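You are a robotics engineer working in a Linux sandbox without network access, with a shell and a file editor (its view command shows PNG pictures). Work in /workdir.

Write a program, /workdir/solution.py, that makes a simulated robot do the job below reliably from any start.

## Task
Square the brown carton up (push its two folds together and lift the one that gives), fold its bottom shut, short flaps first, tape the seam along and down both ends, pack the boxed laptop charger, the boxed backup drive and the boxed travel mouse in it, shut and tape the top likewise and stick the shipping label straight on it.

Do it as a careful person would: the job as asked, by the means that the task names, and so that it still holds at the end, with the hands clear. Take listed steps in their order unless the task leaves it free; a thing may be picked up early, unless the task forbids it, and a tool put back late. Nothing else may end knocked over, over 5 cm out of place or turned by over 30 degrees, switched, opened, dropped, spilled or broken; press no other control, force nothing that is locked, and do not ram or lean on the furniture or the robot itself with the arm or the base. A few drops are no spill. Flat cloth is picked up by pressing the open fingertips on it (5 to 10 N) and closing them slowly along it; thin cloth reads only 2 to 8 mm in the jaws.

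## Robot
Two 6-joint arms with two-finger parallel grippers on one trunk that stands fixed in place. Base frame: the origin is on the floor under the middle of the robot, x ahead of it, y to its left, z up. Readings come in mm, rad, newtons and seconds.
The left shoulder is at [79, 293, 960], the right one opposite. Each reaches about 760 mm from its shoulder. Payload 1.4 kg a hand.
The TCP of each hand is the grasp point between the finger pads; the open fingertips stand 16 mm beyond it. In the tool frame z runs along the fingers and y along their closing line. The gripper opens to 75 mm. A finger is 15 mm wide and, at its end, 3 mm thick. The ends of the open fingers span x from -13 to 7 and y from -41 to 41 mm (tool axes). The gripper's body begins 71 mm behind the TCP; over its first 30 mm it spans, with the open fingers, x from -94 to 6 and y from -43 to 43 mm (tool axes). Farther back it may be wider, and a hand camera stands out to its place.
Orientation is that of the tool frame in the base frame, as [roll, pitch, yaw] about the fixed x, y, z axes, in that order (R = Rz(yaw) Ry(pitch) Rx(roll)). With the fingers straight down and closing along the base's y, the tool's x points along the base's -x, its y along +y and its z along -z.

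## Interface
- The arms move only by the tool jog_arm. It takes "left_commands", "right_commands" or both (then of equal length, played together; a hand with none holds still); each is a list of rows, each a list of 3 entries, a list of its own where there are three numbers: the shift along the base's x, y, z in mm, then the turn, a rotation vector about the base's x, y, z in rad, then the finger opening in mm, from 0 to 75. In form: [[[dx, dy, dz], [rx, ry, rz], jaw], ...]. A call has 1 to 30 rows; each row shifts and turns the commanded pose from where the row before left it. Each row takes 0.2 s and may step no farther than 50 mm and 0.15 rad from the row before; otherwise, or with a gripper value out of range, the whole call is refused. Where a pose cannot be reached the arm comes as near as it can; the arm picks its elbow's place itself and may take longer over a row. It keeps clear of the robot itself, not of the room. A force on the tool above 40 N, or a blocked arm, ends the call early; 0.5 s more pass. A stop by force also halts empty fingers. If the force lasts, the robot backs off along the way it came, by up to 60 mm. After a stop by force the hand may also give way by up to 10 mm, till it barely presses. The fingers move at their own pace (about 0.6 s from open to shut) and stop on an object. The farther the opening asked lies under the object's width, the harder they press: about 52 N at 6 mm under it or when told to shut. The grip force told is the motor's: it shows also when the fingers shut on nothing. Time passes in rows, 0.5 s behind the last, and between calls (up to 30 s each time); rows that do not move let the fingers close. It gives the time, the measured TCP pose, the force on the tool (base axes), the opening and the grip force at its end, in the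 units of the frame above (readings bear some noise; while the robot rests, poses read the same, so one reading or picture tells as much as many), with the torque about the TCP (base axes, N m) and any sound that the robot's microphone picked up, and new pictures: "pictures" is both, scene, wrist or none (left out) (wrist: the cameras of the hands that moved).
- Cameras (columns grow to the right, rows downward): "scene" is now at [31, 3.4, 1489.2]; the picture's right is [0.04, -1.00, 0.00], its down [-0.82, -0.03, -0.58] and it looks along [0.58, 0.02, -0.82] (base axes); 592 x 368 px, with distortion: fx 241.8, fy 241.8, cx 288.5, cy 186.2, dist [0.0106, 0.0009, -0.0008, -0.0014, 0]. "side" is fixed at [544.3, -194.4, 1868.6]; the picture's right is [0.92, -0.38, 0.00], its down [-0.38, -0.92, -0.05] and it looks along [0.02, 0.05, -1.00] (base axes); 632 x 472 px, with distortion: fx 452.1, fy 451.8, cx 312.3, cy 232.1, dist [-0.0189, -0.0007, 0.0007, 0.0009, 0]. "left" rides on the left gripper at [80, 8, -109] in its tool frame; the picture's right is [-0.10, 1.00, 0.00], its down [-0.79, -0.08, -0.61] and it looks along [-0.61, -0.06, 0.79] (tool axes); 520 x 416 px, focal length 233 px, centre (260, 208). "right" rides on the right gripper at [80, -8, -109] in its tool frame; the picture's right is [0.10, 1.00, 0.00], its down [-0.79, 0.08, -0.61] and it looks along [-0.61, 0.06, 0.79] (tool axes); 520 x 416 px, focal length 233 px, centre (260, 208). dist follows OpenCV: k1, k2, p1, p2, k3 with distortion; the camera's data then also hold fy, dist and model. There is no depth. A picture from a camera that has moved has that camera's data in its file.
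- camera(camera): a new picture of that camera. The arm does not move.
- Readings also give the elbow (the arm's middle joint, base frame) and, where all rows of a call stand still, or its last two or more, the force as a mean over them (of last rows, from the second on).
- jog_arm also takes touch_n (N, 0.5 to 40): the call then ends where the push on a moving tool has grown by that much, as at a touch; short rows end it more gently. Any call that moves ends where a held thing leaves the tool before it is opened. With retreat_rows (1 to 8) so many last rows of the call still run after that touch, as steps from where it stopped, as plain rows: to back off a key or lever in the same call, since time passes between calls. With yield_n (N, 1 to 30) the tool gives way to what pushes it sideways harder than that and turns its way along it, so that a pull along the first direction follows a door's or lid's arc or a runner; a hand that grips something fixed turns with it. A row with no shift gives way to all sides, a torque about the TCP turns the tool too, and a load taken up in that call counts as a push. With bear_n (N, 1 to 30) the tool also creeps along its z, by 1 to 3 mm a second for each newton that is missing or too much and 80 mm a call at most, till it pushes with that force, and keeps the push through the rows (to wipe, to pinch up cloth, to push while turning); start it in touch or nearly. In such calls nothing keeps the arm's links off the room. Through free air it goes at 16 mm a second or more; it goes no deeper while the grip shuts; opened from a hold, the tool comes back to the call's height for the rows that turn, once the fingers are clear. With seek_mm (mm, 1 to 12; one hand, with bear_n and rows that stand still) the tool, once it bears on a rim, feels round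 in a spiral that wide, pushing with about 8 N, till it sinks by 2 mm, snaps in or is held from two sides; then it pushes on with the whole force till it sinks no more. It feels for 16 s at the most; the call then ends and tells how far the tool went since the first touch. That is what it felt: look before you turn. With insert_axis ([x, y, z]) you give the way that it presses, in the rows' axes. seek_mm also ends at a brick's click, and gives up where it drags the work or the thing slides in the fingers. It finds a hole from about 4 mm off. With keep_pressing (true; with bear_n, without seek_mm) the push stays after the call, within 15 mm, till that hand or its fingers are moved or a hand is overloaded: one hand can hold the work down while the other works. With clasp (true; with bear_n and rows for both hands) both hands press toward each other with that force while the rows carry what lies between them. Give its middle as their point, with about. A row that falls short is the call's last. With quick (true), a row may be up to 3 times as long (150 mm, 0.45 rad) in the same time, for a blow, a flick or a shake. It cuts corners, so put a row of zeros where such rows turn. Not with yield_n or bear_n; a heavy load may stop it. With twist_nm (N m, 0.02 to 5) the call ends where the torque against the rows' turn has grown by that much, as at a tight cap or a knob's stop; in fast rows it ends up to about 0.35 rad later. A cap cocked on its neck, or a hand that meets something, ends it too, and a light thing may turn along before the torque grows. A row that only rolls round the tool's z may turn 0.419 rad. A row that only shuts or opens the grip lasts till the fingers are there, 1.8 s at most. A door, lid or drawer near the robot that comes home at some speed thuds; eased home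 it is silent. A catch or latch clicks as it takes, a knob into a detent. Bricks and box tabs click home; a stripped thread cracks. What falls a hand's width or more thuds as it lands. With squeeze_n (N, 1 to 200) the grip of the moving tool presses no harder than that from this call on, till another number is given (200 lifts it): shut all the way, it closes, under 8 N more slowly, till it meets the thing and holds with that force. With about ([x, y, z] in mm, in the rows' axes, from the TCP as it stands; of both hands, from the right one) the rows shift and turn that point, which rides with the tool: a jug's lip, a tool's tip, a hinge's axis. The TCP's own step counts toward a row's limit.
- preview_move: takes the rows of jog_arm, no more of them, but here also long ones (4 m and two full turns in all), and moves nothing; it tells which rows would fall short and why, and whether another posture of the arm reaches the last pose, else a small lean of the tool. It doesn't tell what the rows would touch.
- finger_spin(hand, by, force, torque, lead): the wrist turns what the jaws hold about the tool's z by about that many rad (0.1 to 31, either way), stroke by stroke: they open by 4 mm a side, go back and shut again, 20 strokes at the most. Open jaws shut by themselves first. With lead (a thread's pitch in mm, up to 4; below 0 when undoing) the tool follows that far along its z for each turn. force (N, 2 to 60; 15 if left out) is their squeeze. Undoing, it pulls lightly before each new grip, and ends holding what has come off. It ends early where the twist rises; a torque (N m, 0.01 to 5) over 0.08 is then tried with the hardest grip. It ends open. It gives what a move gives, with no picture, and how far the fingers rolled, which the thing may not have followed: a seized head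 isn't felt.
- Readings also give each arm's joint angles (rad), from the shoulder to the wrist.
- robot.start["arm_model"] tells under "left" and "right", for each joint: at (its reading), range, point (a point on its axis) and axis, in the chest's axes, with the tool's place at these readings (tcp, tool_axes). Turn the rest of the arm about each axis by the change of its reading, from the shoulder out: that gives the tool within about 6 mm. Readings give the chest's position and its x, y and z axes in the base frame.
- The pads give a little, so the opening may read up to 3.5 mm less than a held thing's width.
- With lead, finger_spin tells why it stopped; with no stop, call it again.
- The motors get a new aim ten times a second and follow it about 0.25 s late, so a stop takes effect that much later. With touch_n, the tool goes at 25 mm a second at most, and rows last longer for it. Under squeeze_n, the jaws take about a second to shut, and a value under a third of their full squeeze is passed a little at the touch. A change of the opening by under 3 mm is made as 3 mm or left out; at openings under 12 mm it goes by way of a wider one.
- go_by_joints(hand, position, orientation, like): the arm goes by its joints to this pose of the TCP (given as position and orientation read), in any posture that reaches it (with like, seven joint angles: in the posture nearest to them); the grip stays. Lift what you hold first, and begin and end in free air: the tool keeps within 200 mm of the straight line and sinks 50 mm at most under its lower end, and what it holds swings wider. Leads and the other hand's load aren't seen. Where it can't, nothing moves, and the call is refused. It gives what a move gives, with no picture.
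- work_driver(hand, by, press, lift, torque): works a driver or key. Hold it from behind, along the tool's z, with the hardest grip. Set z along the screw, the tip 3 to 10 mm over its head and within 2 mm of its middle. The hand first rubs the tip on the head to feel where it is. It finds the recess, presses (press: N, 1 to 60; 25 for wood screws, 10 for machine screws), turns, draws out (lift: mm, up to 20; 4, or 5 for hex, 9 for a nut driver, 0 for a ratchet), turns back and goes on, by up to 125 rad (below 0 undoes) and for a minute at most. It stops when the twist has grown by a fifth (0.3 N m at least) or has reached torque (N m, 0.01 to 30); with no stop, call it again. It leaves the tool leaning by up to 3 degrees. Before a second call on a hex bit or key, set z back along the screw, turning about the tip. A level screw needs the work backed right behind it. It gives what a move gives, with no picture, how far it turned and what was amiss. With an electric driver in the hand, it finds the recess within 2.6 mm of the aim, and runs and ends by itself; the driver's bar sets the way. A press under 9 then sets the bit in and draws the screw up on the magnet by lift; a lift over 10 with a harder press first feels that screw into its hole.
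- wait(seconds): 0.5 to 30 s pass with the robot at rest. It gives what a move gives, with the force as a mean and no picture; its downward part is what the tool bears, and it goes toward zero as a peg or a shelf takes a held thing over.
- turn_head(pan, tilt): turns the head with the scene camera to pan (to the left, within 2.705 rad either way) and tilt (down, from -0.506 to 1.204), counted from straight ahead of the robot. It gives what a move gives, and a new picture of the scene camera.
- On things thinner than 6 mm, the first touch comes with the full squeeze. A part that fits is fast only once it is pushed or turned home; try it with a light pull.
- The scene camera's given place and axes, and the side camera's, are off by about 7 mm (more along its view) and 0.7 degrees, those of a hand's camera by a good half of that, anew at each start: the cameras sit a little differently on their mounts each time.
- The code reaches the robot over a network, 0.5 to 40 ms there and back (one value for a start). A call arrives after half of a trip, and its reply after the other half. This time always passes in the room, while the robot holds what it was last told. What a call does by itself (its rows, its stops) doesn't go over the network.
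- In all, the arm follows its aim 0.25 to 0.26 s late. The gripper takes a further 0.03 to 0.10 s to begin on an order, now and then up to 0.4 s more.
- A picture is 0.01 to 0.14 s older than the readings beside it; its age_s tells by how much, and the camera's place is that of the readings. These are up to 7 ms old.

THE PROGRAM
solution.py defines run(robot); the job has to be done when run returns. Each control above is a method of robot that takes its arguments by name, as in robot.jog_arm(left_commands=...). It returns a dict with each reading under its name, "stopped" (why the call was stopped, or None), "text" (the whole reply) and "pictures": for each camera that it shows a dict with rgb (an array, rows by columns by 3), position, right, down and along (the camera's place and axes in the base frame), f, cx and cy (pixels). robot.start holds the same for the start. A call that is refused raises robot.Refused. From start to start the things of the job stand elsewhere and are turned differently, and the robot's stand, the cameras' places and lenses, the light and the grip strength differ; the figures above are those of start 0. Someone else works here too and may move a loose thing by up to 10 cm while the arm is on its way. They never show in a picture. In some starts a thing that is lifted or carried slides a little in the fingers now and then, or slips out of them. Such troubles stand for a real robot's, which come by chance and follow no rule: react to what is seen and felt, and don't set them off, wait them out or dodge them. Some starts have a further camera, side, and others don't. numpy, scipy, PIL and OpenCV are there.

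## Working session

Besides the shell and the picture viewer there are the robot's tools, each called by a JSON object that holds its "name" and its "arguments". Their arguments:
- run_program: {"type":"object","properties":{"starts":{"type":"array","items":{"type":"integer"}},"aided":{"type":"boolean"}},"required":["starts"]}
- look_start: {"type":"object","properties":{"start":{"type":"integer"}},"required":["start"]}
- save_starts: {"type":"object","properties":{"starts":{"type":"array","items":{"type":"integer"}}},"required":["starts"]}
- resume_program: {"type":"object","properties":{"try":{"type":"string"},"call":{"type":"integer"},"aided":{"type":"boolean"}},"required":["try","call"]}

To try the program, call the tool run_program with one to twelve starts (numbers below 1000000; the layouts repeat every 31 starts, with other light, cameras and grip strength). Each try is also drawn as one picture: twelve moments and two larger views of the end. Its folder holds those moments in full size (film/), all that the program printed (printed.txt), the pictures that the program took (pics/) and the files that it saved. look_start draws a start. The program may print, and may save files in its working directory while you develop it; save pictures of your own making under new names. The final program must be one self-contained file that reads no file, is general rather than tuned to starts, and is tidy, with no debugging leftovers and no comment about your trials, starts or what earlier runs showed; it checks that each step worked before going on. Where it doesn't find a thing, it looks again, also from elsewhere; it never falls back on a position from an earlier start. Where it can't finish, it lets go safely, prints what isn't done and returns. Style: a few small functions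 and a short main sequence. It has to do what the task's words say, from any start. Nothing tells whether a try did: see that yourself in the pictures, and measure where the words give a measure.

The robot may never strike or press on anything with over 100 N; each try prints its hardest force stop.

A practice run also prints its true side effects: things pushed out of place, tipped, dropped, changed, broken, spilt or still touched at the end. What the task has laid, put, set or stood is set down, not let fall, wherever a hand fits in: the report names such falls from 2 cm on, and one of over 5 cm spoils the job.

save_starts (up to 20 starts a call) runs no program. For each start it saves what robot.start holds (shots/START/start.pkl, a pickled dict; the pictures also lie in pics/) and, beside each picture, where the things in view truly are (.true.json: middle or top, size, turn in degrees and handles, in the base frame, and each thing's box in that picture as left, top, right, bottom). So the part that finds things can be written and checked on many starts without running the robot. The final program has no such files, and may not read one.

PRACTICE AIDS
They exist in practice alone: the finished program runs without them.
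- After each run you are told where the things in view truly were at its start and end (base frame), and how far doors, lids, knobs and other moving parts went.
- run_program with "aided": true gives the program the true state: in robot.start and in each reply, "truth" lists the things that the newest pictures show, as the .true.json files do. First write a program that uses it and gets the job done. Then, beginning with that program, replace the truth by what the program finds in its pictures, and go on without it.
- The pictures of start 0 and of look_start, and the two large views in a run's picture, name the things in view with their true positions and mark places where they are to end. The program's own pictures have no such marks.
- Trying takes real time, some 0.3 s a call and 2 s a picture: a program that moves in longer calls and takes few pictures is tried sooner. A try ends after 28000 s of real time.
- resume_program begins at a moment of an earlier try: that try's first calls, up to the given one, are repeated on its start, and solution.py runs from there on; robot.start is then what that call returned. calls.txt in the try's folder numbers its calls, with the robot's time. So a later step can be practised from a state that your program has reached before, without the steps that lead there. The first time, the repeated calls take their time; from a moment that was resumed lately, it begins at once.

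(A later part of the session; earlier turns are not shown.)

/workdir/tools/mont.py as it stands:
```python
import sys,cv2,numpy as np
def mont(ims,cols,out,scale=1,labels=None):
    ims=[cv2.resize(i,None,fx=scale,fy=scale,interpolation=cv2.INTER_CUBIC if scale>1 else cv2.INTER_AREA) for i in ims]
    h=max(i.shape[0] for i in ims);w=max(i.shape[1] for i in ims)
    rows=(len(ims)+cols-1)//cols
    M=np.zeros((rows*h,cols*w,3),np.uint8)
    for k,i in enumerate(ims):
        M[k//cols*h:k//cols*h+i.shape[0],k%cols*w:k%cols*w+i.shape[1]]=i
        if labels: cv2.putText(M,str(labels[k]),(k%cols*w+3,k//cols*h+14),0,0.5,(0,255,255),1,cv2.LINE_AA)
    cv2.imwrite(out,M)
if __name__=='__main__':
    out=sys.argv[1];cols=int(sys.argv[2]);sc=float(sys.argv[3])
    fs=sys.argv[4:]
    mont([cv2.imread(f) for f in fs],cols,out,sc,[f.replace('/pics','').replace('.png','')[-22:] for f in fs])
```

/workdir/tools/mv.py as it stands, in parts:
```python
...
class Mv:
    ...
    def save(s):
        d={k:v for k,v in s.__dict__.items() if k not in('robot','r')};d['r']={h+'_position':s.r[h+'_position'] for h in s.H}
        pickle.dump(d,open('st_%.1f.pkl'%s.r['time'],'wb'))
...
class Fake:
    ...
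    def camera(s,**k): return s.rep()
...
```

{"name": "run_program", "arguments": {"starts": [103,104,105,106,107,108,109,110,111,112]}}

```text
start 103: the program ran to its end; ended at 1573 s after 918 calls; force stops 0; side effects: none; picture: runs/170_start103/film.png
truly, at the start (base frame, mm): brown carton middle [447.0, -160.0, 742.0], turned -64.0 degrees; boxed laptop charger middle [304.0, 87.0, 757.0], turned -78.0 degrees; brown carton inside top [412.0, -178.0, 818.0], turned -64.0 degrees; boxed backup drive middle [443.0, 138.0, 752.0], turned 143.0 degrees; boxed travel mouse middle [356.0, 258.0, 758.0], turned 0.0 degrees; shipping label middle [562.0, 112.0, 815.0], turned -83.0 degrees; brown carton left bottom flap middle [362.0, -169.0, 748.0], turned to 0.0 degrees (shut 90.0, open 0.0); brown carton front bottom flap middle [372.0, -197.0, 742.0], turned to 0.0 degrees (shut 90.0, open 0.0); brown carton left wall middle [434.0, -133.0, 748.0], turned to 2.0 degrees (shut 90.0, open 0.0); brown carton back bottom flap middle [439.0, -331.0, 751.0], turned to 0.0 degrees (shut 90.0, open 0.0); brown carton back wall middle [514.0, -294.0, 751.0], turned to 178.0 degrees (shut 90.0, open 0.0); brown carton left top flap middle [505.0, -97.0, 748.0], turned to 0.0 degrees (shut 90.0, open 0.0); brown carton front top flap middle [522.0, -123.0, 742.0], turned to 0.0 degrees (shut 90.0, open 0.0); brown carton back top flap middle [589.0, -257.0, 751.0], turned to 0.0 degrees (shut 90.0, open 0.0); label feeder middle [588.0, 116.0, 777.0], turned -83.0 degrees; red tape gun middle [423.0, -536.0, 769.0], turned 9.0 degrees
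truly, at the end (base frame, mm): brown carton middle [529.0, -116.0, 787.0], turned -48.0 degrees; boxed laptop charger middle [451.0, -194.0, 764.0], turned 133.0 degrees; brown carton inside top [472.0, -168.0, 748.0], turned -48.0 degrees; boxed backup drive middle [501.0, -148.0, 759.0], turned 134.0 degrees; boxed travel mouse middle [502.0, -144.0, 789.0], turned -47.0 degrees; shipping label middle [459.0, -180.0, 835.0], turned -138.0 degrees
truly, parts that move: brown carton left bottom flap turns from 90 (shut) to 0 (open) degrees: 0 at the start, 0 to 91.9 on the way, 89.7 at the end; brown carton front bottom flap turns from 90 (shut) to 0 (open) degrees: 0 at the start, -6.5 to 90.3 on the way, 90 at the end; brown carton left wall turns from 90 (shut) to 0 (open) degrees: 2 at the start, 2 to 135 on the way, 89.9 at the end; brown carton back bottom flap turns from 90 (shut) to 0 (open) degrees: 0 at the start, -23.3 to 90.3 on the way, 90 at the end; brown carton back wall turns from 90 (shut) to 0 (open) degrees: 178 at the start, 45 to 178 on the way, 90.1 at the end; brown carton left top flap turns from 90 (shut) to 0 (open) degrees: 0 at the start, 0 to 92.4 on the way, 89.9 at the end; brown carton front top flap turns from 90 (shut) to 0 (open) degrees: 0 at the start, -24.7 to 90.3 on the way, 90.2 at the end; brown carton back top flap turns from 90 (shut) to 0 (open) degrees: 0 at the start, -8.6 to 90.3 on the way, 90.2 at the end

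start 104: the program ran to its end; ended at 1613 s after 935 calls; force stops 0; side effects: none; picture: runs/170_start104/film.png
truly, at the start (base frame, mm): brown carton middle [500.0, -165.0, 742.0], turned -90.0 degrees; boxed laptop charger middle [429.0, 26.0, 757.0], turned -103.0 degrees; brown carton inside top [460.0, -165.0, 818.0], turned -90.0 degrees; boxed backup drive middle [540.0, 77.0, 752.0], turned -45.0 degrees; boxed travel mouse middle [443.0, 225.0, 758.0], turned -153.0 degrees; shipping label middle [664.0, 70.0, 815.0], turned -90.0 degrees; brown carton left bottom flap middle [420.0, -135.0, 748.0], turned to 0.0 degrees (shut 90.0, open 0.0); brown carton front bottom flap middle [416.0, -165.0, 742.0], turned to 0.0 degrees (shut 90.0, open 0.0); brown carton back bottom flap middle [416.0, -315.0, 751.0], turned to 0.0 degrees (shut 90.0, open 0.0); brown carton left wall middle [500.0, -135.0, 748.0], turned to 2.0 degrees (shut 90.0, open 0.0); brown carton back wall middle [500.0, -315.0, 751.0], turned to 178.0 degrees (shut 90.0, open 0.0); brown carton left top flap middle [580.0, -135.0, 748.0], turned to 0.0 degrees (shut 90.0, open 0.0); brown carton front top flap middle [584.0, -165.0, 742.0], turned to 0.0 degrees (shut 90.0, open 0.0); brown carton back top flap middle [584.0, -315.0, 751.0], turned to 0.0 degrees (shut 90.0, open 0.0); label feeder middle [690.0, 70.0, 777.0], turned -90.0 degrees
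truly, at the end (base frame, mm): brown carton middle [526.0, -118.0, 787.0], turned -48.0 degrees; boxed laptop charger middle [449.0, -202.0, 764.0], turned 132.0 degrees; brown carton inside top [469.0, -169.0, 748.0], turned -48.0 degrees; boxed backup drive middle [497.0, -153.0, 759.0], turned 133.0 degrees; boxed travel mouse middle [498.0, -149.0, 789.0], turned 131.0 degrees; shipping label middle [453.0, -181.0, 835.0], turned -137.0 degrees
truly, parts that move: brown carton left bottom flap turns from 90 (shut) to 0 (open) degrees: 0 at the start, 0 to 91.2 on the way, 89.7 at the end; brown carton front bottom flap turns from 90 (shut) to 0 (open) degrees: 0 at the start, -7.2 to 90.3 on the way, 90 at the end; brown carton back bottom flap turns from 90 (shut) to 0 (open) degrees: 0 at the start, -23.6 to 90.3 on the way, 90 at the end; brown carton left wall turns from 90 (shut) to 0 (open) degrees: 2 at the start, 2 to 135 on the way, 89.8 at the end; brown carton back wall turns from 90 (shut) to 0 (open) degrees: 178 at the start, 45 to 178 on the way, 90.2 at the end; brown carton left top flap turns from 90 (shut) to 0 (open) degrees: 0 at the start, 0 to 91.6 on the way, 89.9 at the end; brown carton front top flap turns from 90 (shut) to 0 (open) degrees: 0 at the start, -26.9 to 90.3 on the way, 90.2 at the end; brown carton back top flap turns from 90 (shut) to 0 (open) degrees: 0 at the start, -7.6 to 90.3 on the way, 90.2 at the end

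start 105: the program ran to its end; ended at 715 s after 391 calls; force stops 0; side effects: ct gun on the floor; picture: runs/170_start105/film.png
truly, at the start (base frame, mm): boxed laptop charger middle [404.0, 138.0, 757.0], turned -96.0 degrees; brown carton inside top [437.0, -167.0, 818.0], turned -77.0 degrees; boxed backup drive middle [529.0, 126.0, 752.0], turned 94.0 degrees; boxed travel mouse middle [494.0, 333.0, 758.0], turned 24.0 degrees; shipping label middle [664.0, 144.0, 815.0], turned -99.0 degrees; brown carton left bottom flap middle [391.0, -146.0, 748.0], turned to 0.0 degrees (shut 90.0, open 0.0); brown carton front bottom flap middle [394.0, -176.0, 742.0], turned to 0.0 degrees (shut 90.0, open 0.0); brown carton left wall middle [469.0, -129.0, 748.0], turned to 2.0 degrees (shut 90.0, open 0.0); brown carton left top flap middle [547.0, -111.0, 748.0], turned to 0.0 degrees (shut 90.0, open 0.0); brown carton back bottom flap middle [427.0, -323.0, 751.0], turned to 0.0 degrees (shut 90.0, open 0.0); brown carton front top flap middle [558.0, -140.0, 742.0], turned to 0.0 degrees (shut 90.0, open 0.0); brown carton back wall middle [509.0, -304.0, 751.0], turned to 178.0 degrees (shut 90.0, open 0.0)
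truly, at the end (base frame, mm): brown carton middle [406.0, -215.0, 861.0], turned -48.0 degrees; boxed laptop charger middle [404.0, 138.0, 757.0], turned -96.0 degrees; brown carton inside top [463.0, -163.0, 901.0], turned -48.0 degrees; boxed backup drive middle [529.0, 126.0, 752.0], turned 94.0 degrees; boxed travel mouse middle [494.0, 333.0, 758.0], turned 24.0 degrees; shipping label middle [664.0, 144.0, 815.0], turned -99.0 degrees; brown carton front bottom flap middle [434.0, -189.0, 907.0], turned to 90.2 degrees (shut 90.0, open 0.0)
truly, parts that move: brown carton left bottom flap turns from 90 (shut) to 0 (open) degrees: 0 at the start, 0 to 90.9 on the way, 90 at the end; brown carton front bottom flap turns from 90 (shut) to 0 (open) degrees: 0 at the start, -7.6 to 90.3 on the way, 90.2 at the end; brown carton left wall turns from 90 (shut) to 0 (open) degrees: 2 at the start, 2 to 135 on the way, 90 at the end; brown carton left top flap turns from 90 (shut) to 0 (open) degrees: 0 at the start, 0 to 4.9 on the way, -0 at the end; brown carton back bottom flap turns from 90 (shut) to 0 (open) degrees: 0 at the start, -23.5 to 90.3 on the way, 90.3 at the end; brown carton front top flap turns from 90 (shut) to 0 (open) degrees: 0 at the start, -3.8 to 1.5 on the way, 0.8 at the end; brown carton back wall turns from 90 (shut) to 0 (open) degrees: 178 at the start, 45 to 178 on the way, 90 at the end; brown carton back top flap turns from 90 (shut) to 0 (open) degrees: 0 at the start, -0.1 to 4.1 on the way, 1.2 at the end
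Stopped: the gun is not to be found. Not done: tape the bottom, turn the carton over, pack it, fold the short top flaps, fold the long top flaps, tape the top, stick the label on, put the tape gun back

start 106: the program ran to its end; ended at 1567 s after 901 calls; force stops 0; side effects: none; picture: runs/170_start106/film.png
truly, at the start (base frame, mm): boxed laptop charger middle [324.0, 47.0, 757.0], turned -87.0 degrees; brown carton inside top [420.0, -121.0, 818.0], turned -131.0 degrees; boxed backup drive middle [408.0, 85.0, 752.0], turned -102.0 degrees; boxed travel mouse middle [334.0, 256.0, 758.0], turned -113.0 degrees; shipping label middle [535.0, 115.0, 815.0], turned -72.0 degrees; brown carton back bottom flap middle [288.0, -204.0, 751.0], turned to 0.0 degrees (shut 90.0, open 0.0); brown carton left bottom flap middle [410.0, -72.0, 748.0], turned to 0.0 degrees (shut 90.0, open 0.0); brown carton right bottom flap middle [271.0, -230.0, 744.0], turned to -0.0 degrees (shut 90.0, open 0.0); brown carton front bottom flap middle [387.0, -92.0, 742.0], turned to 0.0 degrees (shut 90.0, open 0.0); label feeder middle [560.0, 123.0, 777.0], turned -72.0 degrees; brown carton back wall middle [351.0, -260.0, 751.0], turned to 178.0 degrees (shut 90.0, open 0.0); brown carton left wall middle [470.0, -125.0, 748.0], turned to 2.0 degrees (shut 90.0, open 0.0); brown carton back top flap middle [414.0, -315.0, 751.0], turned to 0.0 degrees (shut 90.0, open 0.0); brown carton front top flap middle [513.0, -203.0, 742.0], turned to 0.0 degrees (shut 90.0, open 0.0); brown carton left top flap middle [530.0, -177.0, 748.0], turned to 0.0 degrees (shut 90.0, open 0.0)
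truly, at the end (base frame, mm): brown carton middle [520.0, -113.0, 787.0], turned -47.0 degrees; boxed laptop charger middle [438.0, -191.0, 764.0], turned 132.0 degrees; brown carton inside top [463.0, -165.0, 748.0], turned -47.0 degrees; boxed backup drive middle [489.0, -144.0, 759.0], turned -46.0 degrees; boxed travel mouse middle [490.0, -141.0, 789.0], turned -48.0 degrees; shipping label middle [450.0, -177.0, 835.0], turned -138.0 degrees
truly, parts that move: brown carton back bottom flap turns from 90 (shut) to 0 (open) degrees: 0 at the start, -23.8 to 90.3 on the way, 90 at the end; brown carton left bottom flap turns from 90 (shut) to 0 (open) degrees: 0 at the start, 0 to 92.2 on the way, 89.7 at the end; brown carton right bottom flap turns from 90 (shut) to 0 (open) degrees: -0 at the start, -0.1 to 92.9 on the way, 89.7 at the end; brown carton front bottom flap turns from 90 (shut) to 0 (open) degrees: 0 at the start, -6.9 to 90.3 on the way, 90 at the end; brown carton back wall turns from 90 (shut) to 0 (open) degrees: 178 at the start, 45 to 178 on the way, 90.1 at the end; brown carton left wall turns from 90 (shut) to 0 (open) degrees: 2 at the start, 2 to 135 on the way, 89.9 at the end; brown carton back top flap turns from 90 (shut) to 0 (open) degrees: 0 at the start, -7.7 to 90.3 on the way, 90.2 at the end; brown carton front top flap turns from 90 (shut) to 0 (open) degrees: 0 at the start, -25.8 to 90.3 on the way, 90.1 at the end

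start 107: the program ran to its end; ended at 1487 s after 854 calls; force stops 0; side effects: none; picture: runs/170_start107/film.png
truly, at the start (base frame, mm): boxed laptop charger middle [393.0, 28.0, 757.0], turned 89.0 degrees; brown carton inside top [446.0, -200.0, 818.0], turned -74.0 degrees; boxed backup drive middle [477.0, 105.0, 752.0], turned -92.0 degrees; boxed travel mouse middle [433.0, 233.0, 758.0], turned -145.0 degrees; shipping label middle [626.0, 91.0, 815.0], turned -52.0 degrees; brown carton left bottom flap middle [399.0, -182.0, 748.0], turned to 0.0 degrees (shut 90.0, open 0.0); brown carton front bottom flap middle [404.0, -212.0, 742.0], turned to 0.0 degrees (shut 90.0, open 0.0); brown carton left wall middle [476.0, -161.0, 748.0], turned to 2.0 degrees (shut 90.0, open 0.0); brown carton back bottom flap middle [444.0, -357.0, 751.0], turned to 0.0 degrees (shut 90.0, open 0.0); brown carton left top flap middle [553.0, -139.0, 748.0], turned to 0.0 degrees (shut 90.0, open 0.0); brown carton front top flap middle [565.0, -167.0, 742.0], turned to 0.0 degrees (shut 90.0, open 0.0); brown carton back wall middle [525.0, -334.0, 751.0], turned to 178.0 degrees (shut 90.0, open 0.0); brown carton back top flap middle [606.0, -311.0, 751.0], turned to 0.0 degrees (shut 90.0, open 0.0); label feeder middle [647.0, 107.0, 777.0], turned -52.0 degrees
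truly, at the end (base frame, mm): brown carton middle [528.0, -111.0, 787.0], turned -47.0 degrees; boxed laptop charger middle [449.0, -189.0, 764.0], turned 133.0 degrees; brown carton inside top [472.0, -164.0, 748.0], turned -47.0 degrees; boxed backup drive middle [500.0, -143.0, 759.0], turned 133.0 degrees; boxed travel mouse middle [499.0, -140.0, 789.0], turned 134.0 degrees; shipping label middle [460.0, -171.0, 835.0], turned -135.0 degrees
truly, parts that move: brown carton left bottom flap turns from 90 (shut) to 0 (open) degrees: 0 at the start, 0 to 92.8 on the way, 89.7 at the end; brown carton front bottom flap turns from 90 (shut) to 0 (open) degrees: 0 at the start, -7.4 to 90.3 on the way, 90 at the end; brown carton left wall turns from 90 (shut) to 0 (open) degrees: 2 at the start, 2 to 135 on the way, 89.9 at the end; brown carton back bottom flap turns from 90 (shut) to 0 (open) degrees: 0 at the start, -23.9 to 90.3 on the way, 90 at the end; brown carton left top flap turns from 90 (shut) to 0 (open) degrees: 0 at the start, -0.1 to 90.5 on the way, 89.8 at the end; brown carton front top flap turns from 90 (shut) to 0 (open) degrees: 0 at the start, -24.8 to 90.3 on the way, 90.1 at the end; brown carton back wall turns from 90 (shut) to 0 (open) degrees: 178 at the start, 45 to 178 on the way, 90.1 at the end; brown carton back top flap turns from 90 (shut) to 0 (open) degrees: 0 at the start, -7.4 to 90.3 on the way, 90.2 at the end

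start 108: the program ran to its end; ended at 1463 s after 857 calls; force stops 0; side effects: none; picture: runs/170_start108/film.png
truly, at the start (base frame, mm): brown carton middle [453.0, -184.0, 742.0], turned -91.0 degrees; boxed laptop charger middle [398.0, 52.0, 757.0], turned 169.0 degrees; brown carton inside top [414.0, -183.0, 818.0], turned -91.0 degrees; boxed backup drive middle [531.0, 102.0, 752.0], turned -108.0 degrees; boxed travel mouse middle [486.0, 245.0, 758.0], turned 10.0 degrees; shipping label middle [672.0, 63.0, 815.0], turned -91.0 degrees; brown carton front bottom flap middle [369.0, -182.0, 742.0], turned to 0.0 degrees (shut 90.0, open 0.0); brown carton left bottom flap middle [374.0, -152.0, 748.0], turned to 0.0 degrees (shut 90.0, open 0.0); brown carton back bottom flap middle [367.0, -332.0, 751.0], turned to 0.0 degrees (shut 90.0, open 0.0); brown carton left wall middle [454.0, -154.0, 748.0], turned to 2.0 degrees (shut 90.0, open 0.0); brown carton back wall middle [451.0, -334.0, 751.0], turned to 178.0 degrees (shut 90.0, open 0.0); brown carton left top flap middle [534.0, -155.0, 748.0], turned to 0.0 degrees (shut 90.0, open 0.0); brown carton front top flap middle [537.0, -185.0, 742.0], turned to 0.0 degrees (shut 90.0, open 0.0); brown carton back top flap middle [535.0, -335.0, 751.0], turned to 0.0 degrees (shut 90.0, open 0.0)
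truly, at the end (base frame, mm): brown carton middle [521.0, -112.0, 787.0], turned -49.0 degrees; boxed laptop charger middle [438.0, -189.0, 764.0], turned 132.0 degrees; brown carton inside top [463.0, -162.0, 748.0], turned -49.0 degrees; boxed backup drive middle [489.0, -142.0, 759.0], turned 130.0 degrees; boxed travel mouse middle [492.0, -142.0, 789.0], turned -49.0 degrees; shipping label middle [448.0, -171.0, 835.0], turned -139.0 degrees
truly, parts that move: brown carton front bottom flap turns from 90 (shut) to 0 (open) degrees: 0 at the start, -7.3 to 90.3 on the way, 90 at the end; brown carton left bottom flap turns from 90 (shut) to 0 (open) degrees: 0 at the start, 0 to 90 on the way, 89.7 at the end; brown carton back bottom flap turns from 90 (shut) to 0 (open) degrees: 0 at the start, -23.5 to 90.3 on the way, 90 at the end; brown carton left wall turns from 90 (shut) to 0 (open) degrees: 2 at the start, 2 to 135 on the way, 89.9 at the end; brown carton back wall turns from 90 (shut) to 0 (open) degrees: 178 at the start, 45 to 178 on the way, 90.1 at the end; brown carton left top flap turns from 90 (shut) to 0 (open) degrees: 0 at the start, 0 to 91.9 on the way, 89.9 at the end; brown carton front top flap turns from 90 (shut) to 0 (open) degrees: 0 at the start, -27.1 to 90.3 on the way, 90.2 at the end; brown carton back top flap turns from 90 (shut) to 0 (open) degrees: 0 at the start, -7.9 to 90.3 on the way, 90.2 at the end

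start 109: the program ran to its end; ended at 1476 s after 861 calls; force stops 0; side effects: none; picture: runs/170_start109/film.png
truly, at the start (base frame, mm): boxed laptop charger middle [402.0, 156.0, 757.0], turned 21.0 degrees; brown carton inside top [460.0, -165.0, 818.0], turned -90.0 degrees; boxed backup drive middle [477.0, 59.0, 752.0], turned 171.0 degrees; boxed travel mouse middle [457.0, 268.0, 758.0], turned 39.0 degrees; shipping label middle [664.0, 70.0, 815.0], turned -90.0 degrees; brown carton left bottom flap middle [420.0, -135.0, 748.0], turned to 0.0 degrees (shut 90.0, open 0.0); brown carton front bottom flap middle [416.0, -165.0, 742.0], turned to 0.0 degrees (shut 90.0, open 0.0); brown carton back bottom flap middle [416.0, -315.0, 751.0], turned to 0.0 degrees (shut 90.0, open 0.0); brown carton left wall middle [500.0, -135.0, 748.0], turned to 2.0 degrees (shut 90.0, open 0.0); brown carton back wall middle [500.0, -315.0, 751.0], turned to 178.0 degrees (shut 90.0, open 0.0); brown carton left top flap middle [580.0, -135.0, 748.0], turned to 0.0 degrees (shut 90.0, open 0.0); brown carton front top flap middle [584.0, -165.0, 742.0], turned to 0.0 degrees (shut 90.0, open 0.0); label feeder middle [690.0, 70.0, 777.0], turned -90.0 degrees; brown carton back top flap middle [584.0, -315.0, 751.0], turned to 0.0 degrees (shut 90.0, open 0.0)
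truly, at the end (base frame, mm): brown carton middle [517.0, -121.0, 787.0], turned -48.0 degrees; boxed laptop charger middle [437.0, -199.0, 764.0], turned -44.0 degrees; brown carton inside top [460.0, -172.0, 748.0], turned -48.0 degrees; boxed backup drive middle [488.0, -152.0, 759.0], turned 132.0 degrees; boxed travel mouse middle [486.0, -151.0, 789.0], turned -48.0 degrees; shipping label middle [444.0, -180.0, 835.0], turned -140.0 degrees
truly, parts that move: brown carton left bottom flap turns from 90 (shut) to 0 (open) degrees: 0 at the start, 0 to 91.5 on the way, 89.7 at the end; brown carton front bottom flap turns from 90 (shut) to 0 (open) degrees: 0 at the start, -7.5 to 90.3 on the way, 90 at the end; brown carton back bottom flap turns from 90 (shut) to 0 (open) degrees: 0 at the start, -25.1 to 90.3 on the way, 90 at the end; brown carton left wall turns from 90 (shut) to 0 (open) degrees: 2 at the start, 2 to 135 on the way, 89.9 at the end; brown carton back wall turns from 90 (shut) to 0 (open) degrees: 178 at the start, 45 to 178 on the way, 90.1 at the end; brown carton left top flap turns from 90 (shut) to 0 (open) degrees: 0 at the start, 0 to 93.9 on the way, 89.9 at the end; brown carton front top flap turns from 90 (shut) to 0 (open) degrees: 0 at the start, -27.7 to 90.3 on the way, 90.2 at the end; brown carton back top flap turns from 90 (shut) to 0 (open) degrees: 0 at the start, -7.6 to 90.3 on the way, 90.2 at the end

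start 110: the program ran to its end; ended at 1470 s after 856 calls; force stops 0; side effects: none; picture: runs/170_start110/film.png
truly, at the start (base frame, mm): brown carton middle [498.0, -186.0, 742.0], turned -72.0 degrees; boxed laptop charger middle [420.0, 90.0, 757.0], turned -90.0 degrees; brown carton inside top [460.0, -198.0, 818.0], turned -72.0 degrees; boxed backup drive middle [534.0, 77.0, 752.0], turned -148.0 degrees; boxed travel mouse middle [430.0, 212.0, 758.0], turned -159.0 degrees; shipping label middle [651.0, 66.0, 815.0], turned -92.0 degrees; brown carton left bottom flap middle [412.0, -182.0, 748.0], turned to 0.0 degrees (shut 90.0, open 0.0); brown carton front bottom flap middle [418.0, -212.0, 742.0], turned to 0.0 degrees (shut 90.0, open 0.0); brown carton left wall middle [488.0, -157.0, 748.0], turned to 2.0 degrees (shut 90.0, open 0.0); brown carton back bottom flap middle [465.0, -354.0, 751.0], turned to 0.0 degrees (shut 90.0, open 0.0); brown carton left top flap middle [564.0, -132.0, 748.0], turned to 0.0 degrees (shut 90.0, open 0.0); brown carton back wall middle [545.0, -328.0, 751.0], turned to 178.0 degrees (shut 90.0, open 0.0); brown carton front top flap middle [577.0, -159.0, 742.0], turned to 0.0 degrees (shut 90.0, open 0.0)
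truly, at the end (base frame, mm): brown carton middle [535.0, -120.0, 787.0], turned -48.0 degrees; boxed laptop charger middle [453.0, -202.0, 764.0], turned -48.0 degrees; brown carton inside top [478.0, -171.0, 748.0], turned -48.0 degrees; boxed backup drive middle [503.0, -151.0, 759.0], turned -47.0 degrees; boxed travel mouse middle [507.0, -152.0, 789.0], turned 131.0 degrees; shipping label middle [464.0, -183.0, 835.0], turned -138.0 degrees
truly, parts that move: brown carton left bottom flap turns from 90 (shut) to 0 (open) degrees: 0 at the start, 0 to 92.4 on the way, 89.7 at the end; brown carton front bottom flap turns from 90 (shut) to 0 (open) degrees: 0 at the start, -7 to 90.3 on the way, 90 at the end; brown carton left wall turns from 90 (shut) to 0 (open) degrees: 2 at the start, 2 to 135 on the way, 89.8 at the end; brown carton back bottom flap turns from 90 (shut) to 0 (open) degrees: 0 at the start, -25.4 to 90.2 on the way, 90 at the end; brown carton left top flap turns from 90 (shut) to 0 (open) degrees: 0 at the start, 0 to 90 on the way, 89.8 at the end; brown carton back wall turns from 90 (shut) to 0 (open) degrees: 178 at the start, 45 to 178 on the way, 90.2 at the end; brown carton front top flap turns from 90 (shut) to 0 (open) degrees: 0 at the start, -28.1 to 90.2 on the way, 90.1 at the end; brown carton back top flap turns from 90 (shut) to 0 (open) degrees: 0 at the start, -8.2 to 90.3 on the way, 90.1 at the end

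start 111: the program ran to its end; ended at 1741 s after 1001 calls; force stops 0; side effects: none; picture: runs/170_start111/film.png
truly, at the start (base frame, mm): brown carton middle [431.0, -255.0, 742.0], turned -8.0 degrees; boxed laptop charger middle [363.0, 95.0, 757.0], turned 88.0 degrees; brown carton inside top [425.0, -294.0, 818.0], turned -8.0 degrees; boxed backup drive middle [453.0, 115.0, 752.0], turned -113.0 degrees; boxed travel mouse middle [447.0, 262.0, 758.0], turned 77.0 degrees; shipping label middle [582.0, 101.0, 815.0], turned -124.0 degrees; brown carton left wall middle [401.0, -251.0, 748.0], turned to 2.0 degrees (shut 90.0, open 0.0); brown carton left top flap middle [412.0, -172.0, 748.0], turned to 0.0 degrees (shut 90.0, open 0.0); brown carton left bottom flap middle [390.0, -330.0, 748.0], turned to 0.0 degrees (shut 90.0, open 0.0); brown carton front top flap middle [442.0, -172.0, 742.0], turned to 0.0 degrees (shut 90.0, open 0.0); brown carton front bottom flap middle [419.0, -338.0, 742.0], turned to 0.0 degrees (shut 90.0, open 0.0); brown carton back wall middle [579.0, -276.0, 751.0], turned to 178.0 degrees (shut 90.0, open 0.0); label feeder middle [604.0, 87.0, 777.0], turned -124.0 degrees; brown carton back top flap middle [591.0, -193.0, 751.0], turned to 0.0 degrees (shut 90.0, open 0.0); brown carton back bottom flap middle [567.0, -359.0, 751.0], turned to 0.0 degrees (shut 90.0, open 0.0); red tape gun middle [495.0, -559.0, 769.0], turned 22.0 degrees
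truly, at the end (base frame, mm): brown carton middle [524.0, -116.0, 787.0], turned -48.0 degrees; boxed laptop charger middle [446.0, -196.0, 764.0], turned 130.0 degrees; brown carton inside top [467.0, -168.0, 748.0], turned -48.0 degrees; boxed backup drive middle [496.0, -148.0, 759.0], turned -48.0 degrees; boxed travel mouse middle [498.0, -147.0, 789.0], turned 131.0 degrees; shipping label middle [455.0, -179.0, 835.0], turned -139.0 degrees
truly, parts that move: brown carton left wall turns from 90 (shut) to 0 (open) degrees: 2 at the start, 2 to 135 on the way, 89.8 at the end; brown carton left top flap turns from 90 (shut) to 0 (open) degrees: 0 at the start, 0 to 92.3 on the way, 89.9 at the end; brown carton left bottom flap turns from 90 (shut) to 0 (open) degrees: 0 at the start, 0 to 92.8 on the way, 89.7 at the end; brown carton front top flap turns from 90 (shut) to 0 (open) degrees: 0 at the start, -21.1 to 90.3 on the way, 90.2 at the end; brown carton front bottom flap turns from 90 (shut) to 0 (open) degrees: 0 at the start, -7.5 to 90.3 on the way, 90 at the end; brown carton back wall turns from 90 (shut) to 0 (open) degrees: 178 at the start, 45 to 178 on the way, 90.2 at the end; brown carton back top flap turns from 90 (shut) to 0 (open) degrees: 0 at the start, -7.4 to 90.3 on the way, 90.2 at the end; brown carton back bottom flap turns from 90 (shut) to 0 (open) degrees: 0 at the start, -24.8 to 90.3 on the way, 90 at the end

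start 112: the program ran to its end; ended at 1588 s after 914 calls; force stops 0; side effects: none; picture: runs/170_start112/film.png
truly, at the start (base frame, mm): brown carton middle [423.0, -173.0, 742.0], turned -24.0 degrees; boxed laptop charger middle [358.0, 92.0, 757.0], turned -99.0 degrees; brown carton inside top [407.0, -209.0, 818.0], turned -24.0 degrees; boxed backup drive middle [479.0, 106.0, 752.0], turned 70.0 degrees; boxed travel mouse middle [395.0, 256.0, 758.0], turned -124.0 degrees; shipping label middle [572.0, 68.0, 815.0], turned -91.0 degrees; brown carton left wall middle [396.0, -160.0, 748.0], turned to 2.0 degrees (shut 90.0, open 0.0); brown carton left bottom flap middle [363.0, -233.0, 748.0], turned to 0.0 degrees (shut 90.0, open 0.0); brown carton front bottom flap middle [388.0, -249.0, 742.0], turned to 0.0 degrees (shut 90.0, open 0.0); brown carton left top flap middle [429.0, -87.0, 748.0], turned to 0.0 degrees (shut 90.0, open 0.0); brown carton front top flap middle [458.0, -96.0, 742.0], turned to 0.0 degrees (shut 90.0, open 0.0); label feeder middle [598.0, 68.0, 777.0], turned -91.0 degrees; brown carton back wall middle [559.0, -235.0, 751.0], turned to 178.0 degrees (shut 90.0, open 0.0); brown carton back bottom flap middle [525.0, -311.0, 751.0], turned to 0.0 degrees (shut 90.0, open 0.0); brown carton back top flap middle [594.0, -158.0, 751.0], turned to 0.0 degrees (shut 90.0, open 0.0)
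truly, at the end (base frame, mm): brown carton middle [531.0, -116.0, 787.0], turned -47.0 degrees; boxed laptop charger middle [447.0, -198.0, 764.0], turned -47.0 degrees; brown carton inside top [475.0, -168.0, 748.0], turned -47.0 degrees; boxed backup drive middle [500.0, -147.0, 759.0], turned -47.0 degrees; boxed travel mouse middle [501.0, -147.0, 789.0], turned -47.0 degrees; shipping label middle [461.0, -176.0, 835.0], turned -138.0 degrees
truly, parts that move: brown carton left wall turns from 90 (shut) to 0 (open) degrees: 2 at the start, 2 to 135 on the way, 89.9 at the end; brown carton left bottom flap turns from 90 (shut) to 0 (open) degrees: 0 at the start, 0 to 90.2 on the way, 89.7 at the end; brown carton front bottom flap turns from 90 (shut) to 0 (open) degrees: 0 at the start, -7.3 to 90.3 on the way, 90 at the end; brown carton left top flap turns from 90 (shut) to 0 (open) degrees: 0 at the start, 0 to 90.9 on the way, 89.9 at the end; brown carton front top flap turns from 90 (shut) to 0 (open) degrees: 0 at the start, -22.8 to 90.3 on the way, 90.2 at the end; brown carton back wall turns from 90 (shut) to 0 (open) degrees: 178 at the start, 45 to 178 on the way, 90.1 at the end; brown carton back bottom flap turns from 90 (shut) to 0 (open) degrees: 0 at the start, -25 to 90.3 on the way, 90 at the end; brown carton back top flap turns from 90 (shut) to 0 (open) degrees: 0 at the start, -7.7 to 90.3 on the way, 90.2 at the end
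```

```bash
cd /workdir; ls runs/170_start103 runs/170_start103/film; tail -45 runs/170_start105/calls.txt | tr '\n' ';'; ls runs/170_start105/pics | grep png | tail -30 | tr '\n' ' '
```

```text
runs/170_start103:
calls.txt
film
film.png
pics
printed.txt
solution.py

runs/170_start103/film:
00_0s.png
01_162s.png
02_408s.png
03_531s.png
04_808s.png
05_988s.png
06_1103s.png
07_1188s.png
08_1409s.png
09_1451s.png
10_1542s.png
11_1573s.png
347 607.1 s jog_arm;348 608.8 s jog_arm;349 609.9 s jog_arm;350 610.9 s jog_arm;351 612.0 s jog_arm;352 613.1 s jog_arm;353 614.2 s jog_arm;354 615.4 s jog_arm;355 616.3 s jog_arm;356 617.5 s jog_arm;357 618.4 s jog_arm;358 619.3 s jog_arm;359 621.0 s jog_arm;360 623.2 s jog_arm;361 624.9 s jog_arm;362 629.5 s jog_arm;363 634.2 s jog_arm;364 640.8 s jog_arm;365 642.8 s jog_arm;366 644.2 s jog_arm;367 645.9 s jog_arm;368 650.5 s jog_arm;369 651.2 s go_by_joints;370 652.5 s wait;371 652.6 s camera;372 658.1 s jog_arm;373 659.5 s wait;374 659.5 s camera;375 663.7 s jog_arm;376 670.7 s jog_arm;377 672.0 s wait;378 672.1 s camera;379 675.9 s jog_arm;380 682.4 s jog_arm;381 683.7 s wait;382 683.8 s camera;383 686.8 s jog_arm;384 694.2 s jog_arm;385 695.6 s wait;386 695.6 s camera;387 699.4 s jog_arm;388 708.5 s jog_arm;389 709.8 s wait;390 709.8 s camera;391 714.8 s jog_arm;237_right.png 244_scene.png 245_left.png 246_right.png 256_scene.png 257_left.png 258_right.png 269_scene.png 270_left.png 271_right.png 288_scene.png 289_left.png 290_right.png 305_scene.png 306_left.png 307_right.png 318_scene.png 319_right.png 324_right.png 328_right.png 343_scene.png 344_left.png 345_right.png 346_right.png 409_scene.png 412_right.png 416_right.png 420_right.png 425_right.png 429_right.png 
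```

View /workdir/runs/170_start105/film.png

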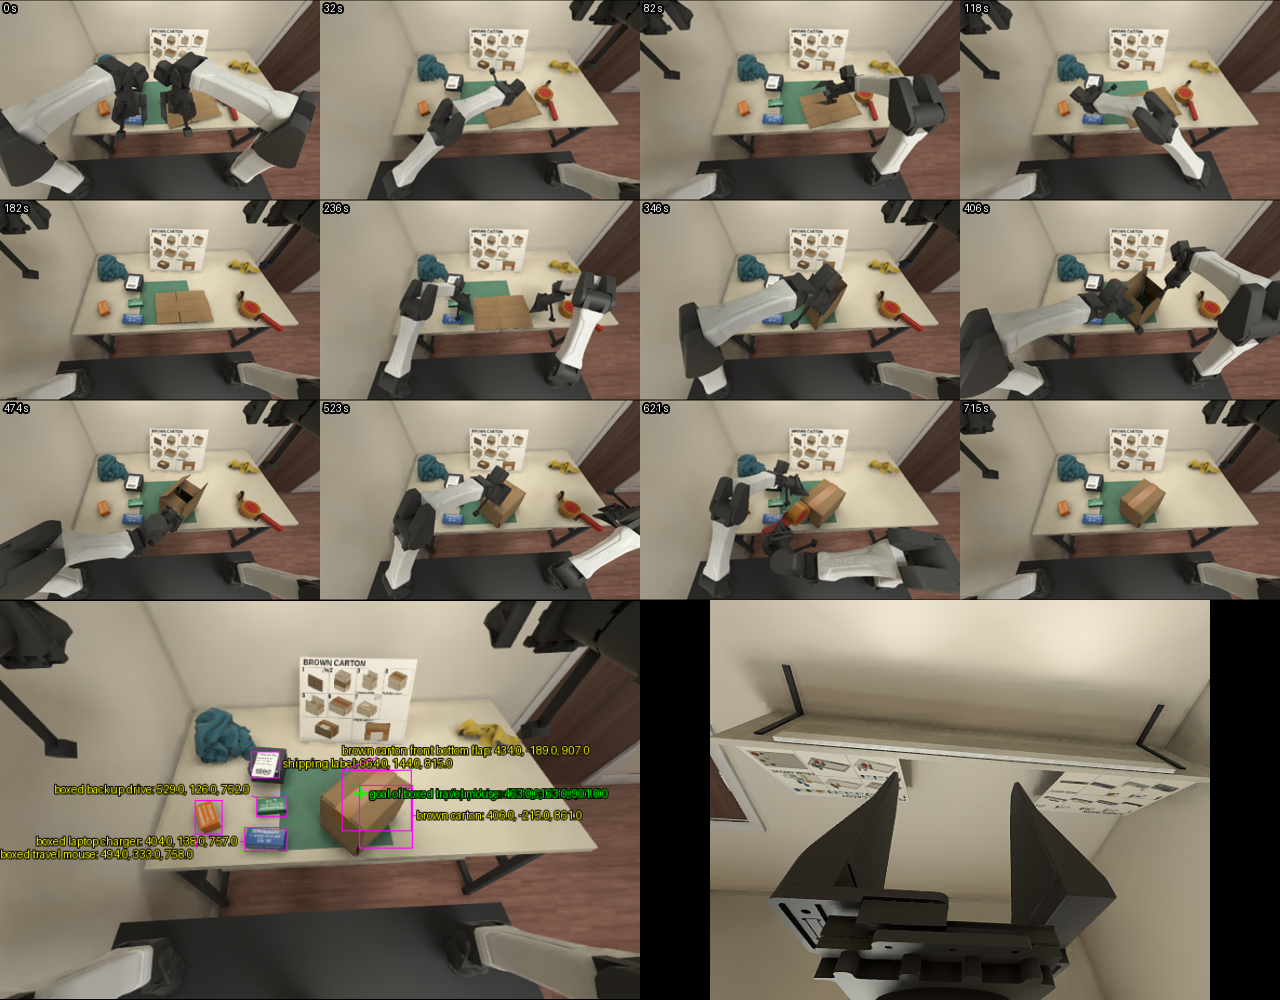

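```bash
cd /workdir && cat > solution.py <<'EOF'
def run(robot):
    s=robot.start
    print(s['text'][:1500])
    for c in ('scene','right'):
        r=robot.camera(camera=c)
        print([t for t in r.get('truth',[]) if 'gun' in t['name']])
    robot.turn_head(pan=-0.7,tilt=1.1)
EOF
python3 - <<'EOF'
from PIL import Image, ImageDraw
import glob
ims=[]
for s in (103,104,106,107,108,109,110,111,112):
    f=sorted(glob.glob('/workdir/runs/170_start%d/pics/*_scene.png'%s),key=lambda f:int(f.split('/')[-1].split('_')[0]))
    im=Image.open(sorted(glob.glob('/workdir/runs/170_start%d/film/*'%s))[-1]).convert('RGB');w,h=im.size
    im=im.crop((int(w*.42),int(h*.28),int(w*.95),int(h*.72))).resize((500,260),Image.LANCZOS);ImageDraw.Draw(im).text((4,4),str(s),fill=(255,0,0));ims.append(im)
o=Image.new('RGB',(1500,780))
for k,im in enumerate(ims): o.paste(im,(500*(k%3),260*(k//3)))
o.save('/tmp/o.png')
EOF
```

```text
(no output)
```

{"name": "resume_program", "arguments": {"try": "170_start105", "call": 364, "aided": true}}

```text
start 105: the program ran to its end; ended at 642 s after 3 calls; force stops 0; side effects: ct gun is still touched; picture: runs/171_start105/film.png
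truly, at the start (base frame, mm): boxed laptop charger middle [404.0, 138.0, 757.0], turned -96.0 degrees; brown carton inside top [437.0, -167.0, 818.0], turned -77.0 degrees; boxed backup drive middle [529.0, 126.0, 752.0], turned 94.0 degrees; boxed travel mouse middle [494.0, 333.0, 758.0], turned 24.0 degrees; shipping label middle [664.0, 144.0, 815.0], turned -99.0 degrees; brown carton left bottom flap middle [391.0, -146.0, 748.0], turned to 0.0 degrees (shut 90.0, open 0.0); brown carton front bottom flap middle [394.0, -176.0, 742.0], turned to 0.0 degrees (shut 90.0, open 0.0); brown carton left wall middle [469.0, -129.0, 748.0], turned to 2.0 degrees (shut 90.0, open 0.0); brown carton left top flap middle [547.0, -111.0, 748.0], turned to 0.0 degrees (shut 90.0, open 0.0); brown carton back bottom flap middle [427.0, -323.0, 751.0], turned to 0.0 degrees (shut 90.0, open 0.0); brown carton front top flap middle [558.0, -140.0, 742.0], turned to 0.0 degrees (shut 90.0, open 0.0); brown carton back wall middle [509.0, -304.0, 751.0], turned to 178.0 degrees (shut 90.0, open 0.0)
truly, at the end (base frame, mm): brown carton middle [406.0, -215.0, 861.0], turned -48.0 degrees; boxed laptop charger middle [404.0, 138.0, 757.0], turned -96.0 degrees; brown carton inside top [463.0, -163.0, 901.0], turned -48.0 degrees; boxed backup drive middle [529.0, 126.0, 752.0], turned 94.0 degrees; boxed travel mouse middle [494.0, 333.0, 758.0], turned 24.0 degrees; shipping label middle [664.0, 144.0, 815.0], turned -99.0 degrees; red tape gun middle [421.0, -453.0, 900.0], turned 84.0 degrees; brown carton front bottom flap middle [434.0, -189.0, 907.0], turned to 90.2 degrees (shut 90.0, open 0.0); brown carton front top flap middle [406.0, -214.0, 778.0], turned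 to 0.8 degrees (shut 90.0, open 0.0); yellow screen cloth middle [838.0, -734.0, 761.0], its own corners [[842.0, -625.0, 742.0], [891.0, -705.0, 747.0], [763.0, -836.0, 741.0], [794.0, -701.0, 741.0]], 21% lying open; brown carton back bottom flap middle [492.0, -137.0, 907.0], turned to 90.3 degrees (shut 90.0, open 0.0)
truly, parts that move: brown carton left bottom flap turns from 90 (shut) to 0 (open) degrees: 0 at the start, 0 to 90.9 on the way, 90 at the end; brown carton front bottom flap turns from 90 (shut) to 0 (open) degrees: 0 at the start, -7.6 to 90.3 on the way, 90.2 at the end; brown carton left wall turns from 90 (shut) to 0 (open) degrees: 2 at the start, 2 to 135 on the way, 90 at the end; brown carton left top flap turns from 90 (shut) to 0 (open) degrees: 0 at the start, 0 to 4.9 on the way, -0 at the end; brown carton back bottom flap turns from 90 (shut) to 0 (open) degrees: 0 at the start, -23.5 to 90.3 on the way, 90.3 at the end; brown carton front top flap turns from 90 (shut) to 0 (open) degrees: 0 at the start, -3.8 to 5.7 on the way, 0.8 at the end; brown carton back wall turns from 90 (shut) to 0 (open) degrees: 178 at the start, 45 to 178 on the way, 90 at the end; brown carton back top flap turns from 90 (shut) to 0 (open) degrees: 0 at the start, -0.1 to 4.1 on the way, 1.2 at the end
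time: 640.8
left_position: [423.4, 306.6, 1333.6]
left_orientation: [-3.128, 1.527, -3.105]
left_contact_force: [-0.1, -1.0, 0.0]
left_ft_torque: [0.02, 0.06, -0.01]
left_finger_gap: 0.0
left_gripper_force: 40.5
left_joint angles: [-0.014, -0.291, 0.0, 1.333, 0.574, 1.58, 0.002]
left_elbow: [4.1, 299.1, 1213.2]
right_position: [471.3, -580.8, 962.1]
right_orientation: [2.468, 0.361, 1.867]
right_contact_force: [-1.5, 2.8, -5.8]
right_ft_torque: [-0.61, -0.23, 0.03]
right_finger_gap: 15.3
right_gripper_force: 53.0
right_joint angles: [-0.778, 0.483, 0.0, 1.468, 0.555, 1.14, 0.511]
right_elbow: [161.0, -400.0, 1194.1]
right joints allow a turn about the tool's z of: [1.396, -2.618]
chest position: [0.2, -0.3, 960.0]
chest axes: [[1.0, 0.0, -0.0001], [0.0, 1.0, 0.0001], [0.0001, -0.0001, 1.0]]
head pan, tilt: [-0.051, 0.965]
[{'name': 'red tape gun', 'centre': [421.0, -453.0, 900.0], 'size': [307.0, 125.0, 58.0], 'yaw': 84.0, 'tilt': 59, 'foot_top_z': [752.0, 1048.0], 'handles': [[425.0, -518.0, 969.0]]}]
[{'name': 'red tape gun', 'centre': [421.0, -453.0, 900.0], 'size': [307.0, 125.0, 58.0], 'yaw': 84.0, 'tilt': 60, 'foot_top_z': [751.0, 1048.0], 'handles': [[425.0, -518.0, 969.0]]}]
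```

View /tmp/o.png

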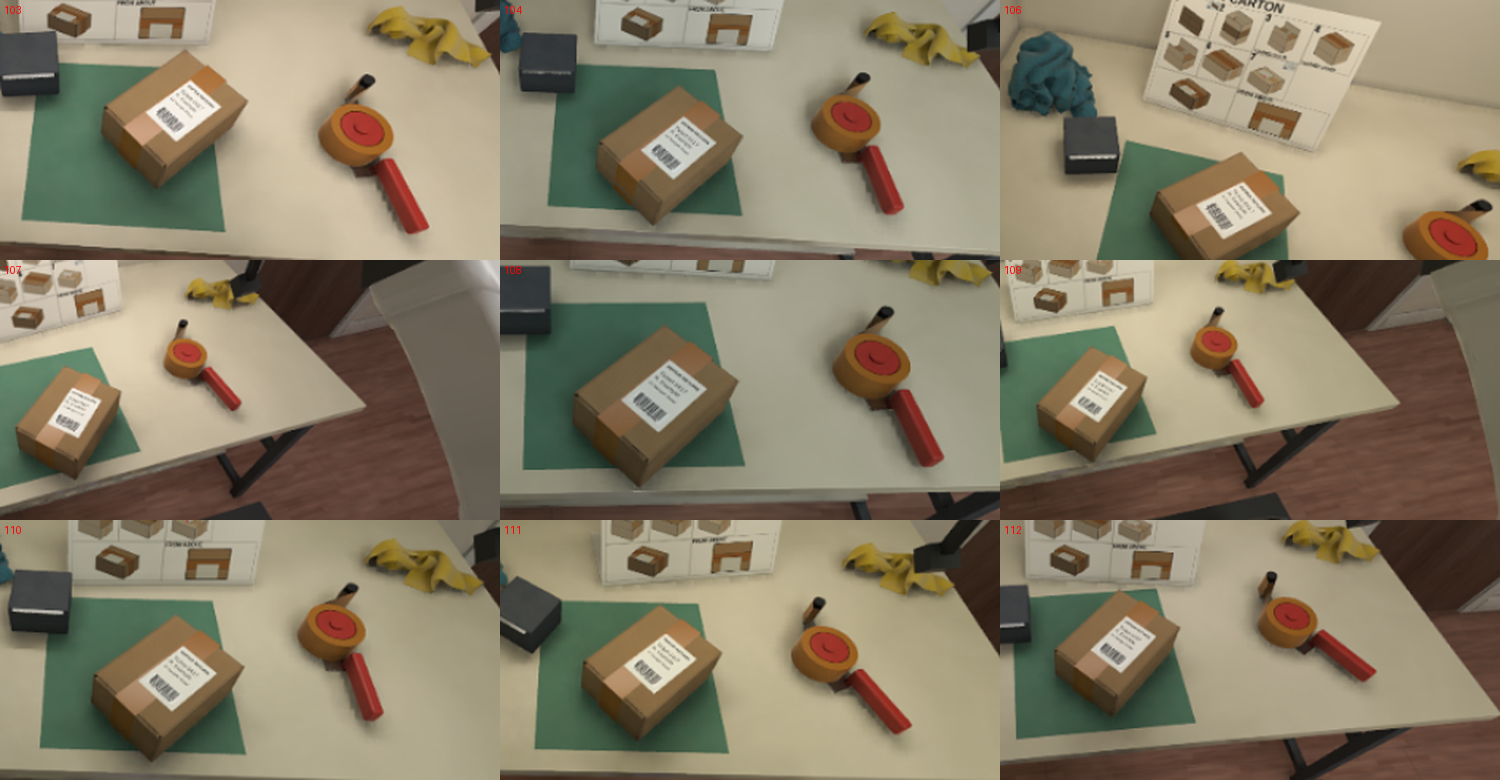

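```bash
cd /workdir && cp backup/final_170.py solution.py; ls runs/171_start105/pics | grep png; python3 tools/mont.py /tmp/o.png 2 1.1 $(ls runs/171_start105/pics/*.png | tail -3) runs/170_start105/pics/409_scene.png
```

```text
413_scene.png
414_right.png
415_scene.png
```

View /tmp/o.png

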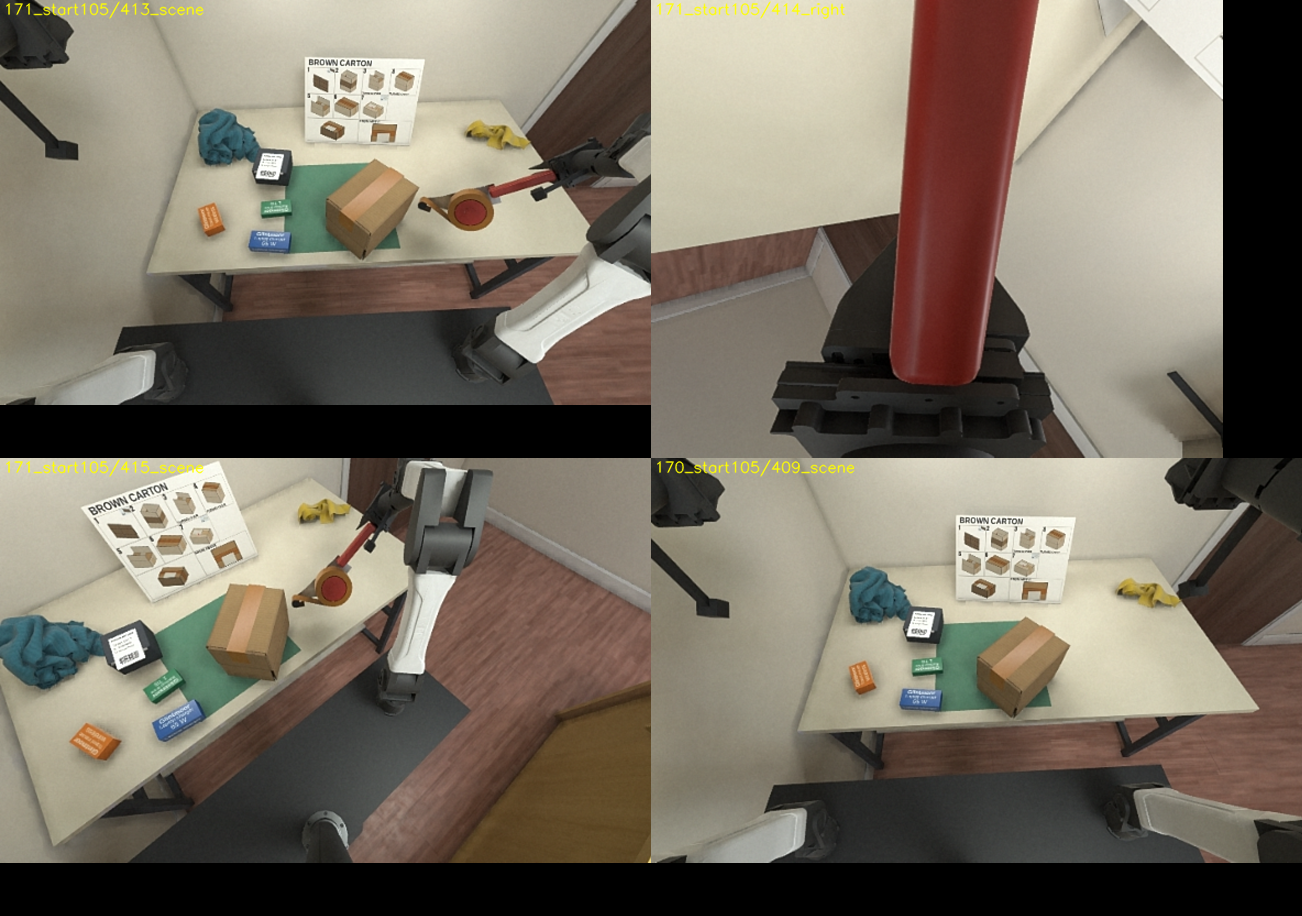

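```bash
cd /workdir && cat > solution.py <<'EOF'
def run(robot):
    s=robot.start
    print([l for l in s['text'].split('\n') if l.startswith(('right_p','right_o','right_f','right_c','heard','stopped'))])
    for c in ('scene','right'):
        r=robot.camera(camera=c)
        print([t for t in r.get('truth',[]) if 'gun' in t['name']])
    robot.turn_head(pan=-0.7,tilt=1.1)
EOF
```

```text
(no output)
```

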